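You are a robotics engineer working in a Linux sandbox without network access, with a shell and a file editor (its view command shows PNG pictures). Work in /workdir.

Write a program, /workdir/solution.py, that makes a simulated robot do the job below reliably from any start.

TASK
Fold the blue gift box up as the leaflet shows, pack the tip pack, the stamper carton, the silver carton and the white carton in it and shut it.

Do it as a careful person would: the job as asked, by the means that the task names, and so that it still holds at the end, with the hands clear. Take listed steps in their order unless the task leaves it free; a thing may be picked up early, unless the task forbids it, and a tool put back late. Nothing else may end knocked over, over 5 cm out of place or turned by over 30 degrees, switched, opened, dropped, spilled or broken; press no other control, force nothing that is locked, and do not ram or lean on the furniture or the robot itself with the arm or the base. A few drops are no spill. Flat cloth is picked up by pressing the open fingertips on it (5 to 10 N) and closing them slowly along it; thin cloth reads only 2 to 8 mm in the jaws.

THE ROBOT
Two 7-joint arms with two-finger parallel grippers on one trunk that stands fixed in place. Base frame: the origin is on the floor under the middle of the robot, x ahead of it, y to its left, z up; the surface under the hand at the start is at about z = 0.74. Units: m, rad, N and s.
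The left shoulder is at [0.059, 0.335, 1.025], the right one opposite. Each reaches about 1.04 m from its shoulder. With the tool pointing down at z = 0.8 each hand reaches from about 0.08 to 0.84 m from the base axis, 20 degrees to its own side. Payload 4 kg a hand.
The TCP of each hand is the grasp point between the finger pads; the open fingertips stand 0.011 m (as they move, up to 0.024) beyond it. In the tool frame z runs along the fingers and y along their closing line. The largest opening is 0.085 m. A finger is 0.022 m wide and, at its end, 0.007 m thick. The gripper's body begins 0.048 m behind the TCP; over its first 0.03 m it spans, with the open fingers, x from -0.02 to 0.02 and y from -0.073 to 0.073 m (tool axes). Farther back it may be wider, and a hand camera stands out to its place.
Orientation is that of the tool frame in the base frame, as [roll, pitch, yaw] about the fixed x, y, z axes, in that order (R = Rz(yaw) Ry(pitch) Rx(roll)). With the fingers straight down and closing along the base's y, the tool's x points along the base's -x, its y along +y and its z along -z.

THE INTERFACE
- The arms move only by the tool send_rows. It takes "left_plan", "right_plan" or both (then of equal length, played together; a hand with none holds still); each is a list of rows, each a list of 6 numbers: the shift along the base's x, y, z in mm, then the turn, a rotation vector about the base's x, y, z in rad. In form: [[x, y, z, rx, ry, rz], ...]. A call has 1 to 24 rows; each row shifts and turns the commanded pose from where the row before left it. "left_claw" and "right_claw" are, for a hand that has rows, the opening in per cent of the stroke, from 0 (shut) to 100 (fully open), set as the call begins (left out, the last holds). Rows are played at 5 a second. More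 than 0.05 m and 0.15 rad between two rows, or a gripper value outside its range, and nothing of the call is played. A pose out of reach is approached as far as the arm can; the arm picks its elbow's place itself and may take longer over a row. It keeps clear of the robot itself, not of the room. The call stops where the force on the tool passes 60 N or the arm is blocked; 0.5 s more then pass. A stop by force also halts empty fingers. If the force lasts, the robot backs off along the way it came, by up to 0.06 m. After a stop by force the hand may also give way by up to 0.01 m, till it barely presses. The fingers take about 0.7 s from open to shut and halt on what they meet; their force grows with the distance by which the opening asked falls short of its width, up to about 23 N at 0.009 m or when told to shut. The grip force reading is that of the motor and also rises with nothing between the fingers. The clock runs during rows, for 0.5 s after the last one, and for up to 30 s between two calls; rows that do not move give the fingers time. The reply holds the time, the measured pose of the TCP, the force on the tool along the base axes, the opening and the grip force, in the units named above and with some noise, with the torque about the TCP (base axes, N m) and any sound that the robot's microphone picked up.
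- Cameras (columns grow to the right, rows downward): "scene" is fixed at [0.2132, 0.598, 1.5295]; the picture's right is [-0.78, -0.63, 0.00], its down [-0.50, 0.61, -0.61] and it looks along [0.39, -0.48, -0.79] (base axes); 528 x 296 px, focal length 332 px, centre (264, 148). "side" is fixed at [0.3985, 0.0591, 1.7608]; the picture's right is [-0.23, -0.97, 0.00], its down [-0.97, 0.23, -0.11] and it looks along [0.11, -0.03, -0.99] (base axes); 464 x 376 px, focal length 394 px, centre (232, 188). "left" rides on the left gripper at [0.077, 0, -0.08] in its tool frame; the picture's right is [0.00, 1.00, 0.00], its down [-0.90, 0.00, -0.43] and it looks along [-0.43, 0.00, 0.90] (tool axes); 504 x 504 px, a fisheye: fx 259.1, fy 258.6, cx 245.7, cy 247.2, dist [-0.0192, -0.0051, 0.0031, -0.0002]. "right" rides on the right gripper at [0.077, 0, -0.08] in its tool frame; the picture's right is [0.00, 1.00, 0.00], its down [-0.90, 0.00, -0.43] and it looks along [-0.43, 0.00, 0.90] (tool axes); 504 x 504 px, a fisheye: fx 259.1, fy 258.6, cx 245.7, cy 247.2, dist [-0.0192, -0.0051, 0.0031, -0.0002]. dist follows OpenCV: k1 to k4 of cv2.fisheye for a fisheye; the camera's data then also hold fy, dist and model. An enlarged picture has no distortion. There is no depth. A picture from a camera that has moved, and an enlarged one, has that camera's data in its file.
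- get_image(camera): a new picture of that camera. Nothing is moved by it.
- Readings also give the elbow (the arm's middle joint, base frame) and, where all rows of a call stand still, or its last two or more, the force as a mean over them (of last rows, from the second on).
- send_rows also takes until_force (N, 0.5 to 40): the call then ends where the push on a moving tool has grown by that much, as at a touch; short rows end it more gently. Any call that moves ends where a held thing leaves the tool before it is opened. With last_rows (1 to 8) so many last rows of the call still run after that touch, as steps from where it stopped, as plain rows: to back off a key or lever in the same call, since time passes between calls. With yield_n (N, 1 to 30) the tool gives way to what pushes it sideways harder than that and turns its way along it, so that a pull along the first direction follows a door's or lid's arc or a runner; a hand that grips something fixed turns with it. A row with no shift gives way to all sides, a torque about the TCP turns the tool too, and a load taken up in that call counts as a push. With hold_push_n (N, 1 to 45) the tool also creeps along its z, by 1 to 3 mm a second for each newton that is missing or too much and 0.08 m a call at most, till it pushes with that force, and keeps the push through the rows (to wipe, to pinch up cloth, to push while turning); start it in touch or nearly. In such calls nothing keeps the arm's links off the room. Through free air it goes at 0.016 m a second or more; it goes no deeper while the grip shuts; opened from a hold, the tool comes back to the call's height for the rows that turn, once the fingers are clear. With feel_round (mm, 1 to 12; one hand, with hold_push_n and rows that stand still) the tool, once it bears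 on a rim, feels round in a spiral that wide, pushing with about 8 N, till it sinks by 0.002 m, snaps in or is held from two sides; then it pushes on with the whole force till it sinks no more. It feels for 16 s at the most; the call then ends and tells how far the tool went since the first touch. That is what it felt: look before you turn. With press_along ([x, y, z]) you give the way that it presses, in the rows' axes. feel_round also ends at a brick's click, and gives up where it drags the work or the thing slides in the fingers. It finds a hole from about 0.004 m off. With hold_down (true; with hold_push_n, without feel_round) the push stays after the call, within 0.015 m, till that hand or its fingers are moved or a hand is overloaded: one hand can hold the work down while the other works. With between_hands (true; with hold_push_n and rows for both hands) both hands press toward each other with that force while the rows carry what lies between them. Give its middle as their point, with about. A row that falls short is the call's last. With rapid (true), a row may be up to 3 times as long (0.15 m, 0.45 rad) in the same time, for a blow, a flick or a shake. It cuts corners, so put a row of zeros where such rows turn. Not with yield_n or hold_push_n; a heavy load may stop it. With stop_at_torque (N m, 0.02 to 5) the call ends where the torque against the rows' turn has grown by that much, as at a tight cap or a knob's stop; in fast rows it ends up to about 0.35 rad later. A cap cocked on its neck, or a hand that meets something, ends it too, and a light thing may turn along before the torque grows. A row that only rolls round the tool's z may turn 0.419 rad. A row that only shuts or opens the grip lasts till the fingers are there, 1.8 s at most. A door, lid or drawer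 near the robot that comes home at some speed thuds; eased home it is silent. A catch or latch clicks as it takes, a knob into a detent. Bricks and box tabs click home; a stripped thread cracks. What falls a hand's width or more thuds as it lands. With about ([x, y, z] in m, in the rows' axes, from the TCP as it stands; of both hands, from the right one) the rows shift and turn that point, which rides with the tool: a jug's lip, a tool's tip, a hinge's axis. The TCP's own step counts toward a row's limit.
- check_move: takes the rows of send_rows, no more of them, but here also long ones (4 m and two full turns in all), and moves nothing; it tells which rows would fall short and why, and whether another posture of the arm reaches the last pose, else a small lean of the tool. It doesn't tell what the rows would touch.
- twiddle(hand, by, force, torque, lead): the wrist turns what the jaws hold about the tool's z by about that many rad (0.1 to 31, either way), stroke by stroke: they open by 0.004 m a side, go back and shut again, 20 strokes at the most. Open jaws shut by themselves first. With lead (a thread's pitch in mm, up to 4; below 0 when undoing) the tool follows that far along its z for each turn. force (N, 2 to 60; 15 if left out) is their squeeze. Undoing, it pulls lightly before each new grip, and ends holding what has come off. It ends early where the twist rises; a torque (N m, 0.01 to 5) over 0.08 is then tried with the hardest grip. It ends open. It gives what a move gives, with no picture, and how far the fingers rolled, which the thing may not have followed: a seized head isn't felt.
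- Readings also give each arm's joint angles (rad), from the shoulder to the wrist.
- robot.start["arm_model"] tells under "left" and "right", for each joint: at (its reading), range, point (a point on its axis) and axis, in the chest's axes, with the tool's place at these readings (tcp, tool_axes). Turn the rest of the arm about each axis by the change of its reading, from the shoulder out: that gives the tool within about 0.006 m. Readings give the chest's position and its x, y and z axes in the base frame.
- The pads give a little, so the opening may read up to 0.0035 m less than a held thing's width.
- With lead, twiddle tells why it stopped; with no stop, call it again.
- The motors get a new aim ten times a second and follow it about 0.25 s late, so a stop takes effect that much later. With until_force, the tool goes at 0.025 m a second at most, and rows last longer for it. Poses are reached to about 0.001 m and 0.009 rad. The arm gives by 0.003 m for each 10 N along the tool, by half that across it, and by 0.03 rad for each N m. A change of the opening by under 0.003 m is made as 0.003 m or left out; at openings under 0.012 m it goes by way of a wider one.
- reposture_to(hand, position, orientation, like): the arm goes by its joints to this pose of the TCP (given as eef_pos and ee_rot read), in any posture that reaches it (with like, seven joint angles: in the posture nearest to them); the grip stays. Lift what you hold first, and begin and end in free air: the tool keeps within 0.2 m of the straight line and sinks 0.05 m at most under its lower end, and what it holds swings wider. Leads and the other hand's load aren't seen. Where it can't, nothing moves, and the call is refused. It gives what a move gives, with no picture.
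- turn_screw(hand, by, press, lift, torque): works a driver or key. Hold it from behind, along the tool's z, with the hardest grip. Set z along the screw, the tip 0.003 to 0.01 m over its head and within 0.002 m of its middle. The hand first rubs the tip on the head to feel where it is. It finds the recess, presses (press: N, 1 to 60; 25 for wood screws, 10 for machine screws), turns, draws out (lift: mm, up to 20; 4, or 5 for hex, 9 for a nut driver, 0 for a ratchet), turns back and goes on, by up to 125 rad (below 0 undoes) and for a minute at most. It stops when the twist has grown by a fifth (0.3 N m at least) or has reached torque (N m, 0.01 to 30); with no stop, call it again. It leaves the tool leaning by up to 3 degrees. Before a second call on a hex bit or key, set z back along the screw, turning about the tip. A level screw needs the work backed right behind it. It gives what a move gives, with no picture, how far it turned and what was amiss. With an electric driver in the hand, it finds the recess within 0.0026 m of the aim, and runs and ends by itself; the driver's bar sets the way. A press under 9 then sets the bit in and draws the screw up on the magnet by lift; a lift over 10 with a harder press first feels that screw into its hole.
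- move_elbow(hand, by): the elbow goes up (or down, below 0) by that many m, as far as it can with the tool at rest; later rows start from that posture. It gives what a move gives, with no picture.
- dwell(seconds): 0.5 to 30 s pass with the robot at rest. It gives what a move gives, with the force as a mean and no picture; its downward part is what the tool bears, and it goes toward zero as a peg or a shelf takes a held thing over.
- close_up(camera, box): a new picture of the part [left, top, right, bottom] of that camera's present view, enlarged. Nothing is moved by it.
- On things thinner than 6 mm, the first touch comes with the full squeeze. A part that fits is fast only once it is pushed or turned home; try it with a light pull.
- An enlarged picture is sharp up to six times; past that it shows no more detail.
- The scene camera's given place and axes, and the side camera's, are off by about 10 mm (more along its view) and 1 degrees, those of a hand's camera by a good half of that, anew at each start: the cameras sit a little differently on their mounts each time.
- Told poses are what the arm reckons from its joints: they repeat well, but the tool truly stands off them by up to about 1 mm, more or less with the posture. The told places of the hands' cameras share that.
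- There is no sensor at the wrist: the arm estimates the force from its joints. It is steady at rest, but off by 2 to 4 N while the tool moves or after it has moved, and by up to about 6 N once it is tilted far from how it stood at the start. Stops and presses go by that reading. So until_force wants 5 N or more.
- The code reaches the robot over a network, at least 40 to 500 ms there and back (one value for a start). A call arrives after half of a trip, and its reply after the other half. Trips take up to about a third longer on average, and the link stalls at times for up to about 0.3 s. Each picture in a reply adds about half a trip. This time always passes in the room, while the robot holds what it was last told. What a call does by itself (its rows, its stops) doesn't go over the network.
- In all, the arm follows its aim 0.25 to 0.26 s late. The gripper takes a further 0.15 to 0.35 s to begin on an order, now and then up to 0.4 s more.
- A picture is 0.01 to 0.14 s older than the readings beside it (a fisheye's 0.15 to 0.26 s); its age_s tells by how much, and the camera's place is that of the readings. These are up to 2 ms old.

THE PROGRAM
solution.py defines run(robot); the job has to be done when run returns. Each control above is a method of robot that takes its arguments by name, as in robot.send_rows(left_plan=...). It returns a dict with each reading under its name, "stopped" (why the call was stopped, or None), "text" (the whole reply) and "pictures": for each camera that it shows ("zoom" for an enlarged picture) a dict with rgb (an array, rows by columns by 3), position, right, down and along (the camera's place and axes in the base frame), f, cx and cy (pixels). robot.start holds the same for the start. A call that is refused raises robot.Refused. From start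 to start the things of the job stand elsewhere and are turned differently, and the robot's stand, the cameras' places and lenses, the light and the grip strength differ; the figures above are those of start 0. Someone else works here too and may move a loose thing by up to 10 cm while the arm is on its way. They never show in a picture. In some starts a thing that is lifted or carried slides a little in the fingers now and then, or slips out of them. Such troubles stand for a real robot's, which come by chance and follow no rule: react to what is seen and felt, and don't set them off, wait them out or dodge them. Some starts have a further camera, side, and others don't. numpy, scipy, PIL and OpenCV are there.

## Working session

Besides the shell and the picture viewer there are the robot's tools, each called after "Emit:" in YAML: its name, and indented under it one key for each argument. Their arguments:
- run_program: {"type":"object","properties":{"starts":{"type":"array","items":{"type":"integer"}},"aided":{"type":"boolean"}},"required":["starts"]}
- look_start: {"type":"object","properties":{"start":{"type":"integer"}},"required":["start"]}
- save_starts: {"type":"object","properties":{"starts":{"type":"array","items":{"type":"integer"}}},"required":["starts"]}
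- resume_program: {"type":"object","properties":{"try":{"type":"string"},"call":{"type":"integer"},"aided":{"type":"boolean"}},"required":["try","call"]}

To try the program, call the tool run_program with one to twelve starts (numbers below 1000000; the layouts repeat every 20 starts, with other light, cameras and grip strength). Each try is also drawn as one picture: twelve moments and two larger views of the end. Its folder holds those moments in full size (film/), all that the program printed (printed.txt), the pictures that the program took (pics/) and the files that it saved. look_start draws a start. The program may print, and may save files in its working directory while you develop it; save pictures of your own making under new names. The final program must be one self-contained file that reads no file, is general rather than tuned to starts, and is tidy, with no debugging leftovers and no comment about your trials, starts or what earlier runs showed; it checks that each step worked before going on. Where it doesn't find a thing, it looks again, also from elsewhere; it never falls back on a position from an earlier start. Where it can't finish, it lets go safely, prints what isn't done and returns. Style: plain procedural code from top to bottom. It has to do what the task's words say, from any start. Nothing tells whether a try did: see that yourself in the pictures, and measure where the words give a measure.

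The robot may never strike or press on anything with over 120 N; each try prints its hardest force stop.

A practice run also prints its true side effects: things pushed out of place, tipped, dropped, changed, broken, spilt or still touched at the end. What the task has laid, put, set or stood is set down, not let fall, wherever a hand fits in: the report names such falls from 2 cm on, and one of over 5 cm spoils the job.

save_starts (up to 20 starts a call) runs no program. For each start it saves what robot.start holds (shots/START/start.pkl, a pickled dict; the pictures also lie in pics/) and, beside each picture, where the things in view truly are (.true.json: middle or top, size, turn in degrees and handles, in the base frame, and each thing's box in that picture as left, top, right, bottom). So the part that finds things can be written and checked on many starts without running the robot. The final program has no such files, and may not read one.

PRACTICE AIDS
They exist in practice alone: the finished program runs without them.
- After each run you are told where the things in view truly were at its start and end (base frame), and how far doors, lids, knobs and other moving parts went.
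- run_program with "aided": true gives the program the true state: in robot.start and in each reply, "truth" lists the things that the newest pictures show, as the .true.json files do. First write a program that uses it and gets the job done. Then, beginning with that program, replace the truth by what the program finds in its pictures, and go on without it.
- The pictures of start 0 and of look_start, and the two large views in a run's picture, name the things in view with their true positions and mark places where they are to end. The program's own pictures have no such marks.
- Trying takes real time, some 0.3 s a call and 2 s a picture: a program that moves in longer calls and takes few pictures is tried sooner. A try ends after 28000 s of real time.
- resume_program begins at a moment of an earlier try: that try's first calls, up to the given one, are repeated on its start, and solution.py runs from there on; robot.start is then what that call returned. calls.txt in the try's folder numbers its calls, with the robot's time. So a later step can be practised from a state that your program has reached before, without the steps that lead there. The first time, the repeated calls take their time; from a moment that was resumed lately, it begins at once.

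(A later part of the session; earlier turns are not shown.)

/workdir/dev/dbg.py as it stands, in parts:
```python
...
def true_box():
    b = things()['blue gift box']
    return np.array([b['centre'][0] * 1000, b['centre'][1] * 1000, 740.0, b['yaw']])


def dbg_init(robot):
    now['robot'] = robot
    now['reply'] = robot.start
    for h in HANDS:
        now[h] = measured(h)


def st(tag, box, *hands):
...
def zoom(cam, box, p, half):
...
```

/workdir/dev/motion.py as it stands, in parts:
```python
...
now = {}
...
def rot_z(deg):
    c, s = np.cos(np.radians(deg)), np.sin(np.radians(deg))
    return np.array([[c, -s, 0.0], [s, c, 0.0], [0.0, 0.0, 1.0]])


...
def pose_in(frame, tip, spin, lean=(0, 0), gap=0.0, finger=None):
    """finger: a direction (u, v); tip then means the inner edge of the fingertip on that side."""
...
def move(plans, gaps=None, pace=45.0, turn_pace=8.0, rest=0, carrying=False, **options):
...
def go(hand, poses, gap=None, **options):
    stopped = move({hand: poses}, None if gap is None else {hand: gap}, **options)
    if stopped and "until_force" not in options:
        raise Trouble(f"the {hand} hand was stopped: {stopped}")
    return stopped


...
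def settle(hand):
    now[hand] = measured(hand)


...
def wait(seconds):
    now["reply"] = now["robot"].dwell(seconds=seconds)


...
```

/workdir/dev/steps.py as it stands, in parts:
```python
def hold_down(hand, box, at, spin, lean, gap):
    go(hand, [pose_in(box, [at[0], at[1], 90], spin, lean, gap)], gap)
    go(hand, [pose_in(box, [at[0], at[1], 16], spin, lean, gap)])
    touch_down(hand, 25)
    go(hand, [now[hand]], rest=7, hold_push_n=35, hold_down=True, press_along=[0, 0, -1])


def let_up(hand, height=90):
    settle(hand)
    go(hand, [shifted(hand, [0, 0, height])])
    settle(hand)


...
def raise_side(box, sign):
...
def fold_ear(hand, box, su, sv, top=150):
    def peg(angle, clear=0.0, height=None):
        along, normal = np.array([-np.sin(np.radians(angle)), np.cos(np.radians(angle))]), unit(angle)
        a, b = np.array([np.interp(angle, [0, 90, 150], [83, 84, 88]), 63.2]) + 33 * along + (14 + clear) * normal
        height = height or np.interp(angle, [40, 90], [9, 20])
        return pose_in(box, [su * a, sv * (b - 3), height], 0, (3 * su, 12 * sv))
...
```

```bash
cd /workdir && ls && cat dev/motion.py && cat dev/dbg.py && cat dev/steps.py && cat dev/e4.py && cat dev/e5.py
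```

```text
__pycache__
dev
last.sh
mk.sh
pics
runs
shots
solution.py
start0
tools
view
import re

import numpy as np
import cv2
from scipy.spatial.transform import Rotation

HANDS = ("left", "right")
DOWN = np.diag([-1.0, 1.0, -1.0])
now = {}


class Trouble(Exception):
    pass


def rot_z(deg):
    c, s = np.cos(np.radians(deg)), np.sin(np.radians(deg))
    return np.array([[c, -s, 0.0], [s, c, 0.0], [0.0, 0.0, 1.0]])


def unit(deg):
    return np.array([np.cos(np.radians(deg)), np.sin(np.radians(deg))])


def lean_turn(lean):
    return Rotation.from_rotvec(np.radians([-lean[1], lean[0], 0.0])).as_matrix()


def axes_of(pose):
    return lean_turn(pose[4:6]) @ rot_z(pose[3] - 180.0) @ DOWN


def tip_length(gap):
    return np.sqrt(56.8 ** 2 - (gap / 2 - 5.44) ** 2) - 32.5


def to_base(frame, points):
    return np.asarray(points, float) @ rot_z(frame[3]).T + frame[:3]


def to_frame(frame, points):
    return (np.asarray(points, float) - frame[:3]) @ rot_z(frame[3])


def pose_in(frame, tip, spin, lean=(0, 0), gap=0.0, finger=None):
    """finger: a direction (u, v); tip then means the inner edge of the fingertip on that side."""
    turn = rot_z(frame[3])[:2, :2]
    pose = np.concatenate([to_base(frame, tip), [spin + frame[3]], turn @ np.array(lean, float)])
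    axes = axes_of(pose)
    across = 0.0 if finger is None else np.sign(axes[:2, 1] @ turn @ finger) * gap / 2
    pose[:3] -= axes @ [0.0, across, tip_length(gap)]
    return pose


def measured(hand):
    axes = Rotation.from_euler("xyz", now["reply"][hand + "_ee_rot"]).as_matrix()
    side = -axes[:2, 2]
    lean = side * np.degrees(np.arctan2(np.linalg.norm(side), -axes[2, 2])) / (np.linalg.norm(side) + 1e-12)
    ahead = lean_turn(lean).T @ axes[:, 0]
    roll = np.degrees(now["reply"][hand + "_joint angles"][6])
    forearm = np.subtract(now["reply"][hand + "_eef_pos"], now["reply"][hand + "_elbow"]) - 0.31 * axes[:, 2]
    before = np.degrees(np.arctan2(forearm[1], forearm[0])) + (roll if hand == "right" else -roll)
    spin = before + (np.degrees(np.arctan2(ahead[1], ahead[0])) - before + 180) % 360 - 180
    return np.concatenate([1000 * np.array(now["reply"][hand + "_eef_pos"]), [spin], lean])


def spread(poses, pace, turn_pace):
    """Row numbers at which the poses are reached."""
    steps = np.diff(poses, axis=0)
    turns = np.hypot(steps[:, 3], np.linalg.norm(steps[:, 4:], axis=1))
    need = np.maximum(np.linalg.norm(steps[:, :3], axis=1) / pace, turns / turn_pace)
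    return np.concatenate([[0.0], np.cumsum(need + 1e-6)])


def move(plans, gaps=None, pace=45.0, turn_pace=8.0, rest=0, carrying=False, **options):
    routes = {hand: np.vstack([now[hand], poses]) for hand, poses in plans.items()}
    marks = {hand: spread(route, pace, turn_pace) for hand, route in routes.items()}
    count = max(1, *(int(np.ceil(mark[-1] - 1e-3)) for mark in marks.values()))
    for hand, mark in marks.items():
        at = np.append(np.linspace(0, mark[-1], count + 1), [mark[-1]] * rest)
        routes[hand] = np.array([np.interp(at, mark, column) for column in routes[hand].T]).T
    for first in range(0, count + rest, 24):
        call = dict(options)
        for hand, route in routes.items():
            part = route[first:first + 25]
            call[hand + "_plan"] = [
                (b[:3] - a[:3]).tolist() + Rotation.from_matrix(axes_of(b) @ axes_of(a).T).as_rotvec().tolist()
                for a, b in zip(part, part[1:])]
            if gaps and hand in gaps:
                call[hand + "_claw"] = float(np.clip(gaps[hand] / 0.85, 0, 100))
        now["reply"] = now["robot"].send_rows(**call)
        stopped = now["reply"]["stopped"] or next((line for line in now["reply"]["text"].splitlines() if "out of reach" in line), None)
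        if stopped:
            row = first + int(re.search(r"row (\d+)|$", stopped).group(1) or 1)
            for hand, route in routes.items():
                now[hand] = measured(hand)
                if "until_force" in options:
                    way = route[-1, :3] - route[0, :3]
                    now[hand] = route[0] + (route[-1] - route[0]) * ((now[hand] - route[0])[:3] @ way) / (way @ way + 1e-9)
            if "left the tool" in stopped and not carrying:
                return move({hand: route[row:] for hand, route in routes.items()}, gaps, pace, turn_pace, **options)
            return stopped
        for hand, route in routes.items():
            now[hand] = route[first:first + 25][-1].copy()
    return None


def go(hand, poses, gap=None, **options):
    stopped = move({hand: poses}, None if gap is None else {hand: gap}, **options)
    if stopped and "until_force" not in options:
        raise Trouble(f"the {hand} hand was stopped: {stopped}")
    return stopped


def shifted(hand, by):
    return now[hand] + np.concatenate([by, np.zeros(3)])


def touch_down(hand, depth):
    if not go(hand, [shifted(hand, [0, 0, -depth])], pace=3.0, until_force=6):
        raise Trouble(f"the {hand} hand felt nothing under it")


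def settle(hand):
    now[hand] = measured(hand)


def force(hand):
    return np.array(now["reply"][hand + "_wrist_force"])


def gap_of(hand):
    return 1000 * now["reply"][hand + "_finger_gap"]


def wait(seconds):
    now["reply"] = now["robot"].dwell(seconds=seconds)


def raise_elbow(hand):
    now["reply"] = now["robot"].move_elbow(hand=hand, by=0.3)


np.set_printoptions(precision=1, suppress=True, linewidth=200)
AB = {'left side': 'LS', 'right side': 'RS', 'left front ear': 'lfe', 'right front ear': 'rfe', 'left back ear': 'lbe', 'right back ear': 'rbe',
      'front wall': 'FW', 'wall top': 'WT', 'inner wall': 'IW', 'back wall': 'BW', 'lid': 'LID', 'lid flap': 'FLAP', 'left lid wing': 'lw', 'right lid wing': 'rw'}


def things():
    return {t['name'].replace('blue gift box ', ''): t for t in now['reply'].get('truth', [])}


def true_box():
    b = things()['blue gift box']
    return np.array([b['centre'][0] * 1000, b['centre'][1] * 1000, 740.0, b['yaw']])


def dbg_init(robot):
    now['robot'] = robot
    now['reply'] = robot.start
    for h in HANDS:
        now[h] = measured(h)


def st(tag, box, *hands):
    r = now['reply']; th = things(); s = ''
    for h in hands:
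        m = measured(h); tip = to_frame(box, m[:3] + axes_of(m) @ [0, 0, tip_length(gap_of(h))])
        s += f" {h[0]}:{tip} e{(m[:3] - now[h][:3]) @ rot_z(box[3])} F{force(h) @ rot_z(box[3])} g{gap_of(h):.1f}"
    a = ' '.join(f"{AB[n]}={th[n]['now']:.0f}" for n in AB if n in th and abs(th[n]['now']) >= 1)
    b = th.get('blue gift box')
    bs = '' if b is None else f"box{to_frame(box, np.array(b['centre']) * 1000).round()} {b['yaw'] - box[3]:.0f} t{b['tilt']}"
    snd = [l for l in r['text'].split('\n') if 'sound' in l.lower() or 'click' in l.lower() or 'thud' in l.lower()]
    print(f"{r['time_s']:.0f}s {tag}{s} | {a} {bs}", *snd)


CAM = {}


def zoom(cam, box, p, half):
    if cam not in CAM:
        CAM[cam] = now['robot'].get_image(camera=cam)['pictures'][cam]
    pic = CAM[cam]
    d = to_base(box, p) / 1000 - pic['position']; z = d @ pic['along']
    x = pic['cx'] + pic['f'] * (d @ pic['right']) / z; y = pic['cy'] + pic['f'] * (d @ pic['down']) / z; k = pic['f'] * half / 1000 / z
    h, w = pic['rgb'].shape[:2]
    r = now['robot'].close_up(camera=cam, box=[int(max(0, x - k * w / h)), int(max(0, y - k)), int(min(w, x + k * w / h)), int(min(h, y + k))])
    now['reply'] = {**now['reply'], 'truth': r.get('truth', [])}


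def look(cam):
    r = now['robot'].get_image(camera=cam)
    now['reply'] = {**now['reply'], 'truth': r.get('truth', [])}
    return r['pictures'][cam]


def jt(*hands):
    for h in hands or HANDS:
        print('   ', h, ' '.join(f'{a:.2f}' for a in now['reply'][h + '_joint angles']), np.array(now['reply'][h + '_elbow']) * 1000)


def hold_down(hand, box, at, spin, lean, gap):
    go(hand, [pose_in(box, [at[0], at[1], 90], spin, lean, gap)], gap)
    go(hand, [pose_in(box, [at[0], at[1], 16], spin, lean, gap)])
    touch_down(hand, 25)
    go(hand, [now[hand]], rest=7, hold_push_n=35, hold_down=True, press_along=[0, 0, -1])


def let_up(hand, height=90):
    settle(hand)
    go(hand, [shifted(hand, [0, 0, height])])
    settle(hand)


def lift_edge(hand, box, hinge, out, length, spin, lean=(0, 0), gap=85.0):
    """Catch a flat panel's edge with the inside of one finger and tip it up."""
    hinge, out = np.array(hinge, float), np.array(out, float)
    lean = np.array(lean) + 3.0 * out

    def at(reach, height):
        return pose_in(box, [*(hinge + reach * out), height], spin, lean, gap, out)
    go(hand, [at(length + 6, 90)], gap)
    go(hand, [at(length + 6, 9)])
    touch_down(hand, 18)
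    floor = now[hand][2] - at(0, 0)[2] - 1.0
    go(hand, [at(length + 6, floor), at(length - 11, floor)], pace=3.0)
    st('edge', box, hand)
    go(hand, [at((length - 11) * np.cos(a), floor + (length - 5.5) * np.sin(a)) for a in np.radians(np.arange(5, 56, 5))], pace=4.0)
    st('up', box, hand)
    return at


def raise_side(box, sign):
    hold_down("right", box, (-15 * sign, -35), -90, (0, -30), 60)
    at = lift_edge("left", box, (81.5 * sign, 10), (sign, 0), 48, 90)
    arc = [at(36 * np.cos(a) + 1.5 * np.sin(a), 1.5 + 36 * np.sin(a)) for a in np.radians(np.arange(60, 131, 5))]
    go("left", arc, pace=8.0)
    wait(5)
    st('over', box, 'left', 'right')
    go("left", arc[::-2] + [at(25, 40), at(25, 90)], pace=15.0)
    st('rest', box)


def fold_ear(hand, box, su, sv, top=150):
    def peg(angle, clear=0.0, height=None):
        along, normal = np.array([-np.sin(np.radians(angle)), np.cos(np.radians(angle))]), unit(angle)
        a, b = np.array([np.interp(angle, [0, 90, 150], [83, 84, 88]), 63.2]) + 33 * along + (14 + clear) * normal
        height = height or np.interp(angle, [40, 90], [9, 20])
        return pose_in(box, [su * a, sv * (b - 3), height], 0, (3 * su, 12 * sv))
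    go(hand, [peg(0, 32, 80)], 0)
    go(hand, [peg(0, 32)])
    for a0, a1 in ((0, 15), (15, 45), (45, 90), (90, top)):
        go(hand, [peg(a) for a in np.arange(a0, a1 + 1, 15)], pace=12.0)
        st(f'ear{a1}', box, hand)
    wait(4)
    go(hand, [peg(a) for a in np.arange(top, 59, -15)] + [peg(60, 0, 80)], pace=20.0)
    st('rest', box)


def run(robot):
    dbg_init(robot)
    box = true_box()
    move({'left': [pose_in(box, [-60, 120, 200], 90)], 'right': [pose_in(box, [0, -120, 200], -90, (0, -30))]})
    jt()
    for h in HANDS: raise_elbow(h)
    jt(); print(now['reply']['time_s'])
    zoom('side', box, [0, 0, 0], 130)
    raise_side(box, -1)
    go('left', [pose_in(box, [0, 80, 120], 90)])
    let_up('right', 40)
    raise_side(box, 1)
    jt()
    go('left', [pose_in(box, [60, 100, 100], 0, (0, 12))])
    zoom('scene', box, [0, 40, 20], 130)
    for su in (1, -1):
        fold_ear('left', box, su, 1)
    zoom('scene', box, [0, 40, 20], 130)
    let_up('right')
    move({'right': [pose_in(box, [0, -150, 120], 0, (0, -12))], 'left': [pose_in(box, [0, 25, 100], 90, (0, 20))]})
    hold_down('left', box, (0, 25), 90, (0, 20), 30)
    zoom('scene', box, [0, -40, 20], 130)
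    for su in (1, -1):
        fold_ear('right', box, su, -1)
    jt()
    zoom('scene', box, [0, -40, 20], 130)


def run(robot):
    dbg_init(robot)
    zoom('side', np.array([507, 175, 740, -7.0]), [-40, 0, 20], 130)
    box = true_box(); sign = -1
    at = lambda reach, height: pose_in(box, [sign * (81.5 + reach), 10, height], 90, (3 * sign, 0), 85, (sign, 0))
    arc = lambda a0, a1: [at(36 * np.cos(a) + 1.5 * np.sin(a), 1.5 + 36 * np.sin(a)) for a in np.radians(np.linspace(a0, a1, 8))]
    for n in (10, 20, 30, 42):
        go('left', [now['left']], rest=23, hold_push_n=n, press_along=list(rot_z(box[3]) @ [-sign * 0.45, 0, -0.9]))
        st(f'press {n}', box, 'left')
        go('left', [now['left']], rest=15, hold_push_n=n, press_along=list(rot_z(box[3]) @ [-sign * 0.45, 0, -0.9]))
        st(f'press {n}', box, 'left')
        if n == 42: zoom('scene', box, [-60, 0, 20], 110)
        settle('left')
        go('left', arc(135, 60), pace=10.0)
        st('rest', box, 'left')
        if n < 42: go('left', arc(60, 132), pace=10.0)
```

Emit:
resume_program:
  try: "018_start1"
  call: 17
  aided: true

```text
start 1: the program ran to its end; ended at 94 s after 19 calls; force stops 0; side effects: gift box is still touched; picture: runs/022_start1/film.png
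truly, at the start (base frame, m): blue gift box middle [0.504, 0.174, 0.741], turned -7.0 degrees; tip pack middle [0.504, -0.108, 0.756], turned 167.0 degrees; blue gift box inside top [0.504, 0.176, 0.743], turned -7.0 degrees; stamper carton middle [0.491, -0.18, 0.76], turned 170.0 degrees; silver carton middle [0.48, -0.247, 0.759], turned 168.0 degrees; white carton middle [0.469, -0.31, 0.759], turned 169.0 degrees; blue gift box back wall middle [0.514, 0.264, 0.741], turned to -0.0 degrees (shut 90.0, open 0.0); blue gift box left side middle [0.399, 0.186, 0.741], turned to -0.0 degrees (shut 90.0, open 0.0); blue gift box left back ear middle [0.409, 0.276, 0.741], turned to 0.0 degrees (shut 90.0, open 0.0); blue gift box right side middle [0.609, 0.162, 0.741], turned to -0.0 degrees (shut 90.0, open 0.0); blue gift box right back ear middle [0.619, 0.251, 0.741], turned to 0.0 degrees (shut 90.0, open 0.0); blue gift box front wall middle [0.493, 0.084, 0.741], turned to -0.0 degrees (shut 90.0, open 0.0); blue gift box lid middle [0.524, 0.349, 0.741], turned to -0.0 degrees (shut 90.0, open 0.0); blue gift box wall top middle [0.49, 0.057, 0.741], turned to -0.0 degrees (shut 90.0, open 0.0); blue gift box left front ear middle [0.388, 0.094, 0.741], turned to -0.0 degrees (shut 90.0, open 0.0); blue gift box left lid wing middle [0.43, 0.363, 0.741], turned to 0.0 degrees (shut 90.0, open 0.0)
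truly, at the end (base frame, m): blue gift box middle [0.51, 0.176, 0.741], turned -7.0 degrees; tip pack middle [0.504, -0.108, 0.756], turned 167.0 degrees; blue gift box inside top [0.511, 0.178, 0.743], turned -7.0 degrees; stamper carton middle [0.491, -0.18, 0.76], turned 170.0 degrees; silver carton middle [0.48, -0.247, 0.759], turned 168.0 degrees; white carton middle [0.469, -0.31, 0.759], turned 169.0 degrees; blue gift box left side middle [0.432, 0.186, 0.765], turned to 96.7 degrees (shut 90.0, open 0.0); blue gift box front wall middle [0.499, 0.086, 0.742], turned to 0.1 degrees (shut 90.0, open 0.0); blue gift box wall top middle [0.495, 0.059, 0.742], turned to -0.0 degrees (shut 90.0, open 0.0); blue gift box left back ear middle [0.424, 0.27, 0.768], turned to -45.2 degrees (shut 90.0, open 0.0); blue gift box back wall middle [0.522, 0.266, 0.742], turned to 0.1 degrees (shut 90.0, open 0.0); blue gift box left front ear middle [0.401, 0.106, 0.768], turned to -45.2 degrees (shut 90.0, open 0.0); blue gift box right side middle [0.615, 0.163, 0.742], turned to 0.1 degrees (shut 90.0, open 0.0); blue gift box inner wall middle [0.492, 0.032, 0.742], turned to -0.0 degrees (shut 90.0, open 0.0); blue gift box right front ear middle [0.603, 0.071, 0.742], turned to 0.0 degrees (shut 90.0, open 0.0); blue gift box right back ear middle [0.627, 0.252, 0.742], turned to 0.1 degrees (shut 90.0, open 0.0)
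truly, parts that move: blue gift box back wall turns from 90 (shut) to 0 (open) degrees: -0 at the start, -0 to 0.2 on the way, 0.1 at the end; blue gift box left side turns from 90 (shut) to 0 (open) degrees: -0 at the start, -0 to 161.7 on the way, 96.7 at the end; blue gift box left back ear turns from 90 (shut) to 0 (open) degrees: 0 at the start, -78.9 to 0 on the way, -45.2 at the end; blue gift box right side turns from 90 (shut) to 0 (open) degrees: -0 at the start, -0 to 0.1 on the way, 0.1 at the end; blue gift box right back ear turns from 90 (shut) to 0 (open) degrees: 0 at the start, 0 to 0.1 on the way, 0.1 at the end; blue gift box front wall turns from 90 (shut) to 0 (open) degrees: -0 at the start, -0 to 0.1 on the way, 0.1 at the end; blue gift box lid turns from 90 (shut) to 0 (open) degrees: -0 at the start, -0 to -0 on the way, -0 at the end; blue gift box wall top turns from 90 (shut) to 0 (open) degrees: -0 at the start, -0 to -0 on the way, -0 at the end
44s press 10 l:[-15.5   7.2  22.7] e[ 5.4 -0.1 -9.7] F[-1.6  0.1  9.9] g85.8 | LS=141 lfe=-13 lbe=-13 box[0. 0. 1.] 0 t0
48s press 10 l:[-15.    7.3  22.1] e[  5.8   0.  -10.3] F[-1.8  0.4 10.3] g85.8 | LS=142 lfe=-15 lbe=-15 box[0. 0. 1.] 0 t0
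51s rest l:[-56.4   9.9  31. ] e[ 1.9 -0.1 -3.9] F[ 2.8 -0.6  0.3] g85.1 | LS=84 lfe=-2 lbe=-2 box[1. 0. 1.] 0 t0
59s press 20 l:[-7.9  9.6 16.2] e[  8.2  -0.4 -14.6] F[-6.1 -0.  15.7] g85.8 | LS=159 lfe=-71 lbe=-71 box[1. 0. 1.] 0 t0
63s press 20 l:[-7.8  9.9 15.1] e[  8.4  -0.  -15.7] F[-7.9  0.1 18.6] g85.8 | LS=160 lfe=-76 lbe=-76 box[1. 0. 1.] 0 t0
65s rest l:[-55.2   9.7  27. ] e[ 3.  -0.3 -7.9] F[ 1.6 -1.5 -0.2] g85.1 | LS=94 lfe=-41 lbe=-41 box[1. 0. 1.] 0 t0
73s press 30 l:[-8.1 10.2 13.8] e[  8.1   0.1 -17. ] F[-13.9   2.   25.6] g85.8 | LS=161 lfe=-79 lbe=-79 box[2. 0. 1.] 0 t0
77s press 30 l:[-8.5 10.2 13.4] e[  7.7   0.2 -17.5] F[-14.    1.8  25.9] g86.1 | LS=161 lfe=-79 lbe=-79 box[2. 0. 1.] 0 t0
79s rest l:[-52.3  10.   23.1] e[  5.8   0.  -11.8] F[ 1.4 -0.8  0.6] g85.1 | LS=96 lfe=-45 lbe=-45 box[2. 0. 1.] 0 t0
86s press 42 l:[-8.5  9.5 12.4] e[  7.8  -0.5 -18.4] F[-17.9   2.3  37.5] g85.8 | LS=162 lfe=-79 lbe=-79 box[3. 0. 1.] 0 t0
90s press 42 l:[-7.9  9.5 12.3] e[  8.4  -0.5 -18.5] F[-18.2  -0.4  38.9] g85.8 | LS=162 lfe=-79 lbe=-79 box[3. 0. 1.] 0 t0
94s rest l:[-49.4   9.9  20.1] e[  8.4  -0.1 -14.9] F[ 2.5 -1.  -0.3] g85.1 | LS=97 lfe=-45 lbe=-45 box[3. 0. 1.] 0 t0
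```

View /workdir/view/leaf.png

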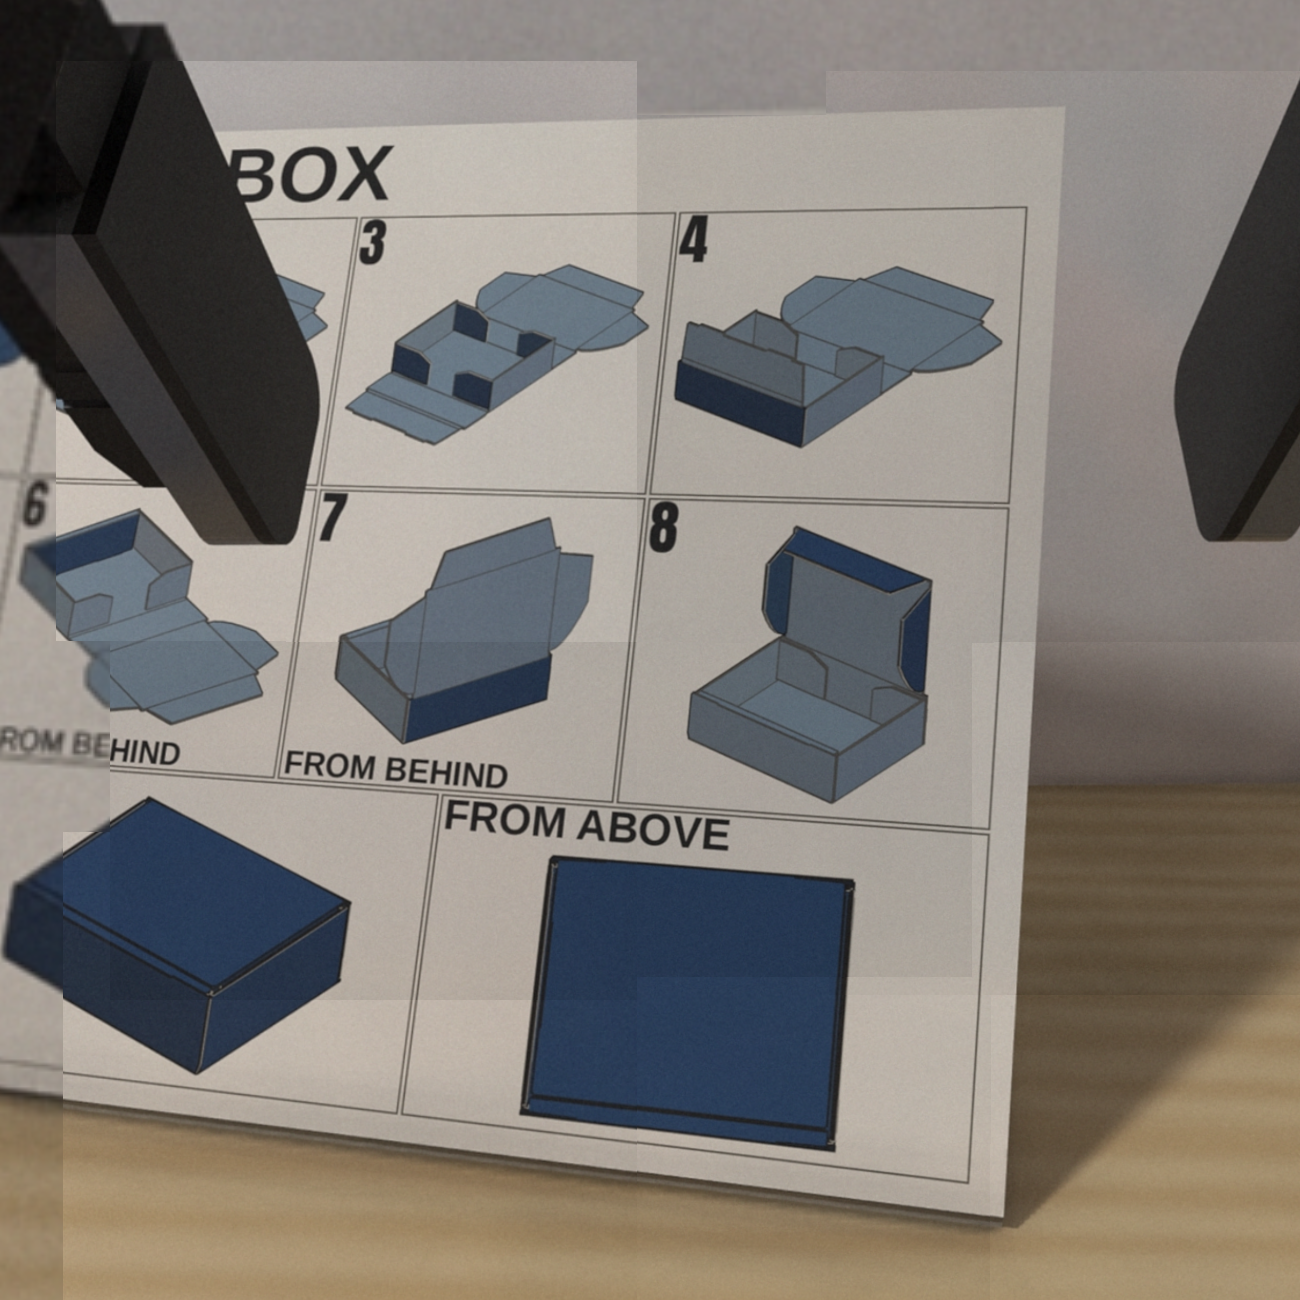

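```bash
cd /workdir
python3 - <<'EOF'
import re
s=open('dev/steps.py').read()
s=s.replace("""    wait(5)
    st('over', box, 'left', 'right')
    go("left", arc[::-2]""","""    go("left", [now["left"]], rest=23, hold_push_n=12, press_along=list(rot_z(box[3]) @ [-sign * 0.45, 0, -0.9]))
    st('over', box, 'left', 'right')
    settle("left")
    go("left", arc[::-2]""")
s=s.replace("""    for a0, a1 in ((0, 15), (15, 45), (45, 90), (90, top)):
        go(hand, [peg(a) for a in np.arange(a0, a1 + 1, 15)], pace=12.0)
        st(f'ear{a1}', box, hand)
    wait(4)
""","""    go(hand, [peg(a) for a in np.linspace(0, top, 11)], pace=12.0)
    wait(4)
    st('ear', box, hand)
""")
s=s.replace("""    st('edge', box, hand)
""","")
open('dev/steps.py','w').write(s)
EOF
cat > dev/e6.py <<'EOF'


def run(robot):
    dbg_init(robot)
    box = true_box()
    move({'left': [pose_in(box, [-60, 120, 200], 90)], 'right': [pose_in(box, [0, -120, 200], -90, (0, -30))]})
    zoom('side', box, [0, 0, 0], 130)
    raise_side(box, -1)
    go('left', [pose_in(box, [0, 80, 120], 90)])
    let_up('right', 40)
    box = true_box()
    raise_side(box, 1)
    go('left', [pose_in(box, [60, 100, 100], 0, (0, 12))])
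    zoom('scene', box, [0, 40, 20], 130)
    box = true_box()
    for su in (1, -1):
        fold_ear('left', box, su, 1)
    let_up('right')
    move({'right': [pose_in(box, [0, -150, 120], 0, (0, -12))], 'left': [pose_in(box, [0, 25, 100], 90, (0, 20))]})
    hold_down('left', box, (0, 25), 90, (0, 20), 30)
    zoom('scene', box, [0, -40, 20], 130)
    box = true_box()
    for su in (1, -1):
        fold_ear('right', box, su, -1, 140)
    zoom('scene', box, [0, -40, 20], 130)
    wait(0.5)
EOF
./mk.sh e6; ls dev; cat mk.sh
```

```text
dbg.py
e1.py
e2.py
e3.py
e4.py
e5.py
e6.py
kin.py
lib0.py
motion.py
steps.py
#!/bin/bash
cd /workdir; cat dev/motion.py dev/dbg.py dev/steps.py dev/$1.py > solution.py; python3 -m py_compile solution.py
```

Emit:
run_program:
  starts: [1]
  aided: true

```text
start 1: the program ran to its end; ended at 148 s after 64 calls; force stops 0; side effects: gift box is still touched; gift box left back ear is still touched; picture: runs/023_start1/film.png
truly, at the start (base frame, m): blue gift box middle [0.504, 0.174, 0.741], turned -7.0 degrees; tip pack middle [0.504, -0.108, 0.756], turned 167.0 degrees; blue gift box inside top [0.504, 0.176, 0.743], turned -7.0 degrees; stamper carton middle [0.491, -0.18, 0.76], turned 170.0 degrees; silver carton middle [0.48, -0.247, 0.759], turned 168.0 degrees; white carton middle [0.469, -0.31, 0.759], turned 169.0 degrees; blue gift box back wall middle [0.514, 0.264, 0.741], turned to -0.0 degrees (shut 90.0, open 0.0); blue gift box left side middle [0.399, 0.186, 0.741], turned to -0.0 degrees (shut 90.0, open 0.0); blue gift box left back ear middle [0.409, 0.276, 0.741], turned to 0.0 degrees (shut 90.0, open 0.0); blue gift box right side middle [0.609, 0.162, 0.741], turned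 to -0.0 degrees (shut 90.0, open 0.0); blue gift box right back ear middle [0.619, 0.251, 0.741], turned to 0.0 degrees (shut 90.0, open 0.0); blue gift box front wall middle [0.493, 0.084, 0.741], turned to -0.0 degrees (shut 90.0, open 0.0); blue gift box lid middle [0.524, 0.349, 0.741], turned to -0.0 degrees (shut 90.0, open 0.0); blue gift box wall top middle [0.49, 0.057, 0.741], turned to -0.0 degrees (shut 90.0, open 0.0); blue gift box left front ear middle [0.388, 0.094, 0.741], turned to -0.0 degrees (shut 90.0, open 0.0); blue gift box left lid wing middle [0.43, 0.363, 0.741], turned to 0.0 degrees (shut 90.0, open 0.0)
truly, at the end (base frame, m): blue gift box middle [0.501, 0.171, 0.741], turned -7.0 degrees; tip pack middle [0.504, -0.108, 0.756], turned 167.0 degrees; blue gift box inside top [0.501, 0.173, 0.743], turned -7.0 degrees; stamper carton middle [0.491, -0.18, 0.76], turned 170.0 degrees; silver carton middle [0.48, -0.247, 0.759], turned 168.0 degrees; white carton middle [0.469, -0.31, 0.759], turned 169.0 degrees; blue gift box back wall middle [0.511, 0.261, 0.741], turned to 0.2 degrees (shut 90.0, open 0.0); blue gift box right back ear middle [0.57, 0.227, 0.772], turned to 89.3 degrees (shut 90.0, open 0.0); blue gift box left back ear middle [0.451, 0.235, 0.768], turned to 100.3 degrees (shut 90.0, open 0.0); blue gift box left front ear middle [0.439, 0.112, 0.768], turned to 85.9 degrees (shut 90.0, open 0.0); blue gift box right side middle [0.588, 0.161, 0.765], turned to 74.1 degrees (shut 90.0, open 0.0); blue gift box left side middle [0.418, 0.181, 0.766], turned to 84.9 degrees (shut 90.0, open 0.0); blue gift box front wall middle [0.49, 0.081, 0.742], turned to 0.7 degrees (shut 90.0, open 0.0); blue gift box right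 front ear middle [0.553, 0.098, 0.773], turned to 83.7 degrees (shut 90.0, open 0.0); blue gift box wall top middle [0.487, 0.053, 0.742], turned to -0.0 degrees (shut 90.0, open 0.0); blue gift box inner wall middle [0.484, 0.027, 0.743], turned to -0.0 degrees (shut 90.0, open 0.0)
truly, parts that move: blue gift box back wall turns from 90 (shut) to 0 (open) degrees: -0 at the start, -0 to 0.2 on the way, 0.2 at the end; blue gift box left side turns from 90 (shut) to 0 (open) degrees: -0 at the start, -0 to 144 on the way, 84.9 at the end; blue gift box left back ear turns from 90 (shut) to 0 (open) degrees: 0 at the start, -21.2 to 172 on the way, 100.3 at the end; blue gift box right side turns from 90 (shut) to 0 (open) degrees: -0 at the start, -0 to 139.1 on the way, 74.1 at the end; blue gift box right back ear turns from 90 (shut) to 0 (open) degrees: 0 at the start, -9.3 to 154.4 on the way, 89.3 at the end; blue gift box front wall turns from 90 (shut) to 0 (open) degrees: -0 at the start, -0 to 1.1 on the way, 0.7 at the end; blue gift box lid turns from 90 (shut) to 0 (open) degrees: -0 at the start, -0 to -0 on the way, -0 at the end; blue gift box wall top turns from 90 (shut) to 0 (open) degrees: -0 at the start, -0 to -0 on the way, -0 at the end
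27s up l:[-67.9  11.4  36.7] e[-7.4  1.4 -0.1] F[-8.7  5.2  3.6] g85.8 | LS=46 box[3. 1. 1.] 0 t0
35s over l:[-10.6   9.5  21.7] e[ 6.7 -0.5 -9.9] F[-1.9 -0.  11.2] g85.8 r:[ 17.9 -32.6   8. ] e[ 2.8  2.4 -1.5] F[-3.9 -6.2 33.5] g62.6 | LS=144 lfe=-21 lbe=-21 box[3. 1. 1.] 0 t0
38s rest | LS=81 lfe=-6 lbe=-6 box[3. 2. 1.] 0 t0
60s up l:[67.3 12.6 39.9] e[6.6 2.6 4.1] F[9.3 3.1 4.2] g85.8 | LS=81 RS=54 lfe=-6 lbe=-6 box[-0.  2.  1.] 0 t0
68s over l:[16.3 10.9 23.2] e[-1.1  0.9 -8.4] F[6.9 0.  9.8] g85.8 r:[-14.  -32.5   8. ] e[ 1.1  2.7 -1.6] F[-8.3 -9.9 35.3] g63.7 | LS=81 RS=139 lfe=-6 rfe=-9 lbe=-6 rbe=-9 box[-0.  2.  1.] 0 t0
70s rest | LS=81 RS=79 lfe=-6 rfe=-1 lbe=-6 rbe=-1 box[-0.  2.  1.] 0 t0
85s ear l:[54.4 38.9 13. ] e[-5. -0. -7.] F[0.5 0.5 0.9] g0.0 | LS=81 RS=75 lfe=-6 rfe=-1 rbe=154 box[-1.  2.  1.] 1 t0
88s rest | LS=81 RS=75 lfe=-6 rfe=-1 rbe=90 box[-1.  2.  1.] 1 t0
101s ear l:[-61.9  38.9  14.1] e[-2.6 -0.1 -5.8] F[4.4 1.8 1.8] g0.0 | LS=54 RS=75 lfe=-6 rfe=-1 lbe=172 rbe=89 FW=1 box[11. -9.  1.] -2 t0
104s rest | LS=48 RS=75 lfe=-4 lbe=101 rbe=89 FW=1 box[ 10. -10.   1.] -2 t0
130s ear r:[ 56.7 -43.8  19.3] e[ 1.2  0.  -0.7] F[-1.4 -0.6  0. ] g0.0 | LS=85 RS=74 rfe=144 lbe=100 rbe=89 box[1. 0. 1.] 0 t0
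132s rest | LS=85 RS=74 rfe=84 lbe=100 rbe=89 box[1. 0. 1.] 0 t0
144s ear r:[-53.8 -43.3  20.3] e[1.5 0.4 0.2] F[-0.   1.1  0.9] g0.0 | LS=85 RS=74 lfe=148 rfe=84 lbe=100 rbe=89 box[1. 0. 1.] 0 t0
146s rest | LS=85 RS=74 lfe=86 rfe=84 lbe=100 rbe=89 box[1. 0. 1.] 0 t0
```

```bash
cd /workdir && ls runs/023_start1/film runs/023_start1/pics | head -40; sed -n 24,45p runs/023_start1/calls.txt | cut -c1-150
```

```text
runs/023_start1/film:
00_0s.png
01_11s.png
02_24s.png
03_40s.png
04_52s.png
05_68s.png
06_74s.png
07_88s.png
08_104s.png
09_117s.png
10_132s.png
11_148s.png

runs/023_start1/pics:
000_left.json
000_left.png
000_right.json
000_right.png
000_scene.json
000_scene.png
000_side.json
000_side.png
004_side.json
004_side.png
005_zoom.json
005_zoom.png
044_scene.json
044_scene.png
045_zoom.json
045_zoom.png
069_zoom.json
069_zoom.png
083_zoom.json
083_zoom.png
24 51.6 s send_rows
25 53.6 s send_rows
26 55.3 s send_rows
27 57.3 s send_rows
28 60.2 s send_rows
29 62.2 s send_rows
30 67.9 s send_rows
31 70.5 s send_rows
32 73.7 s send_rows
33 74.0 s get_image
34 74.5 s close_up
35 76.0 s send_rows
36 77.3 s send_rows
37 80.3 s send_rows
38 85.2 s dwell
39 88.2 s send_rows
40 90.8 s send_rows
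41 92.7 s send_rows
42 96.5 s send_rows
43 101.3 s dwell
44 104.3 s send_rows
45 105.6 s send_rows
```

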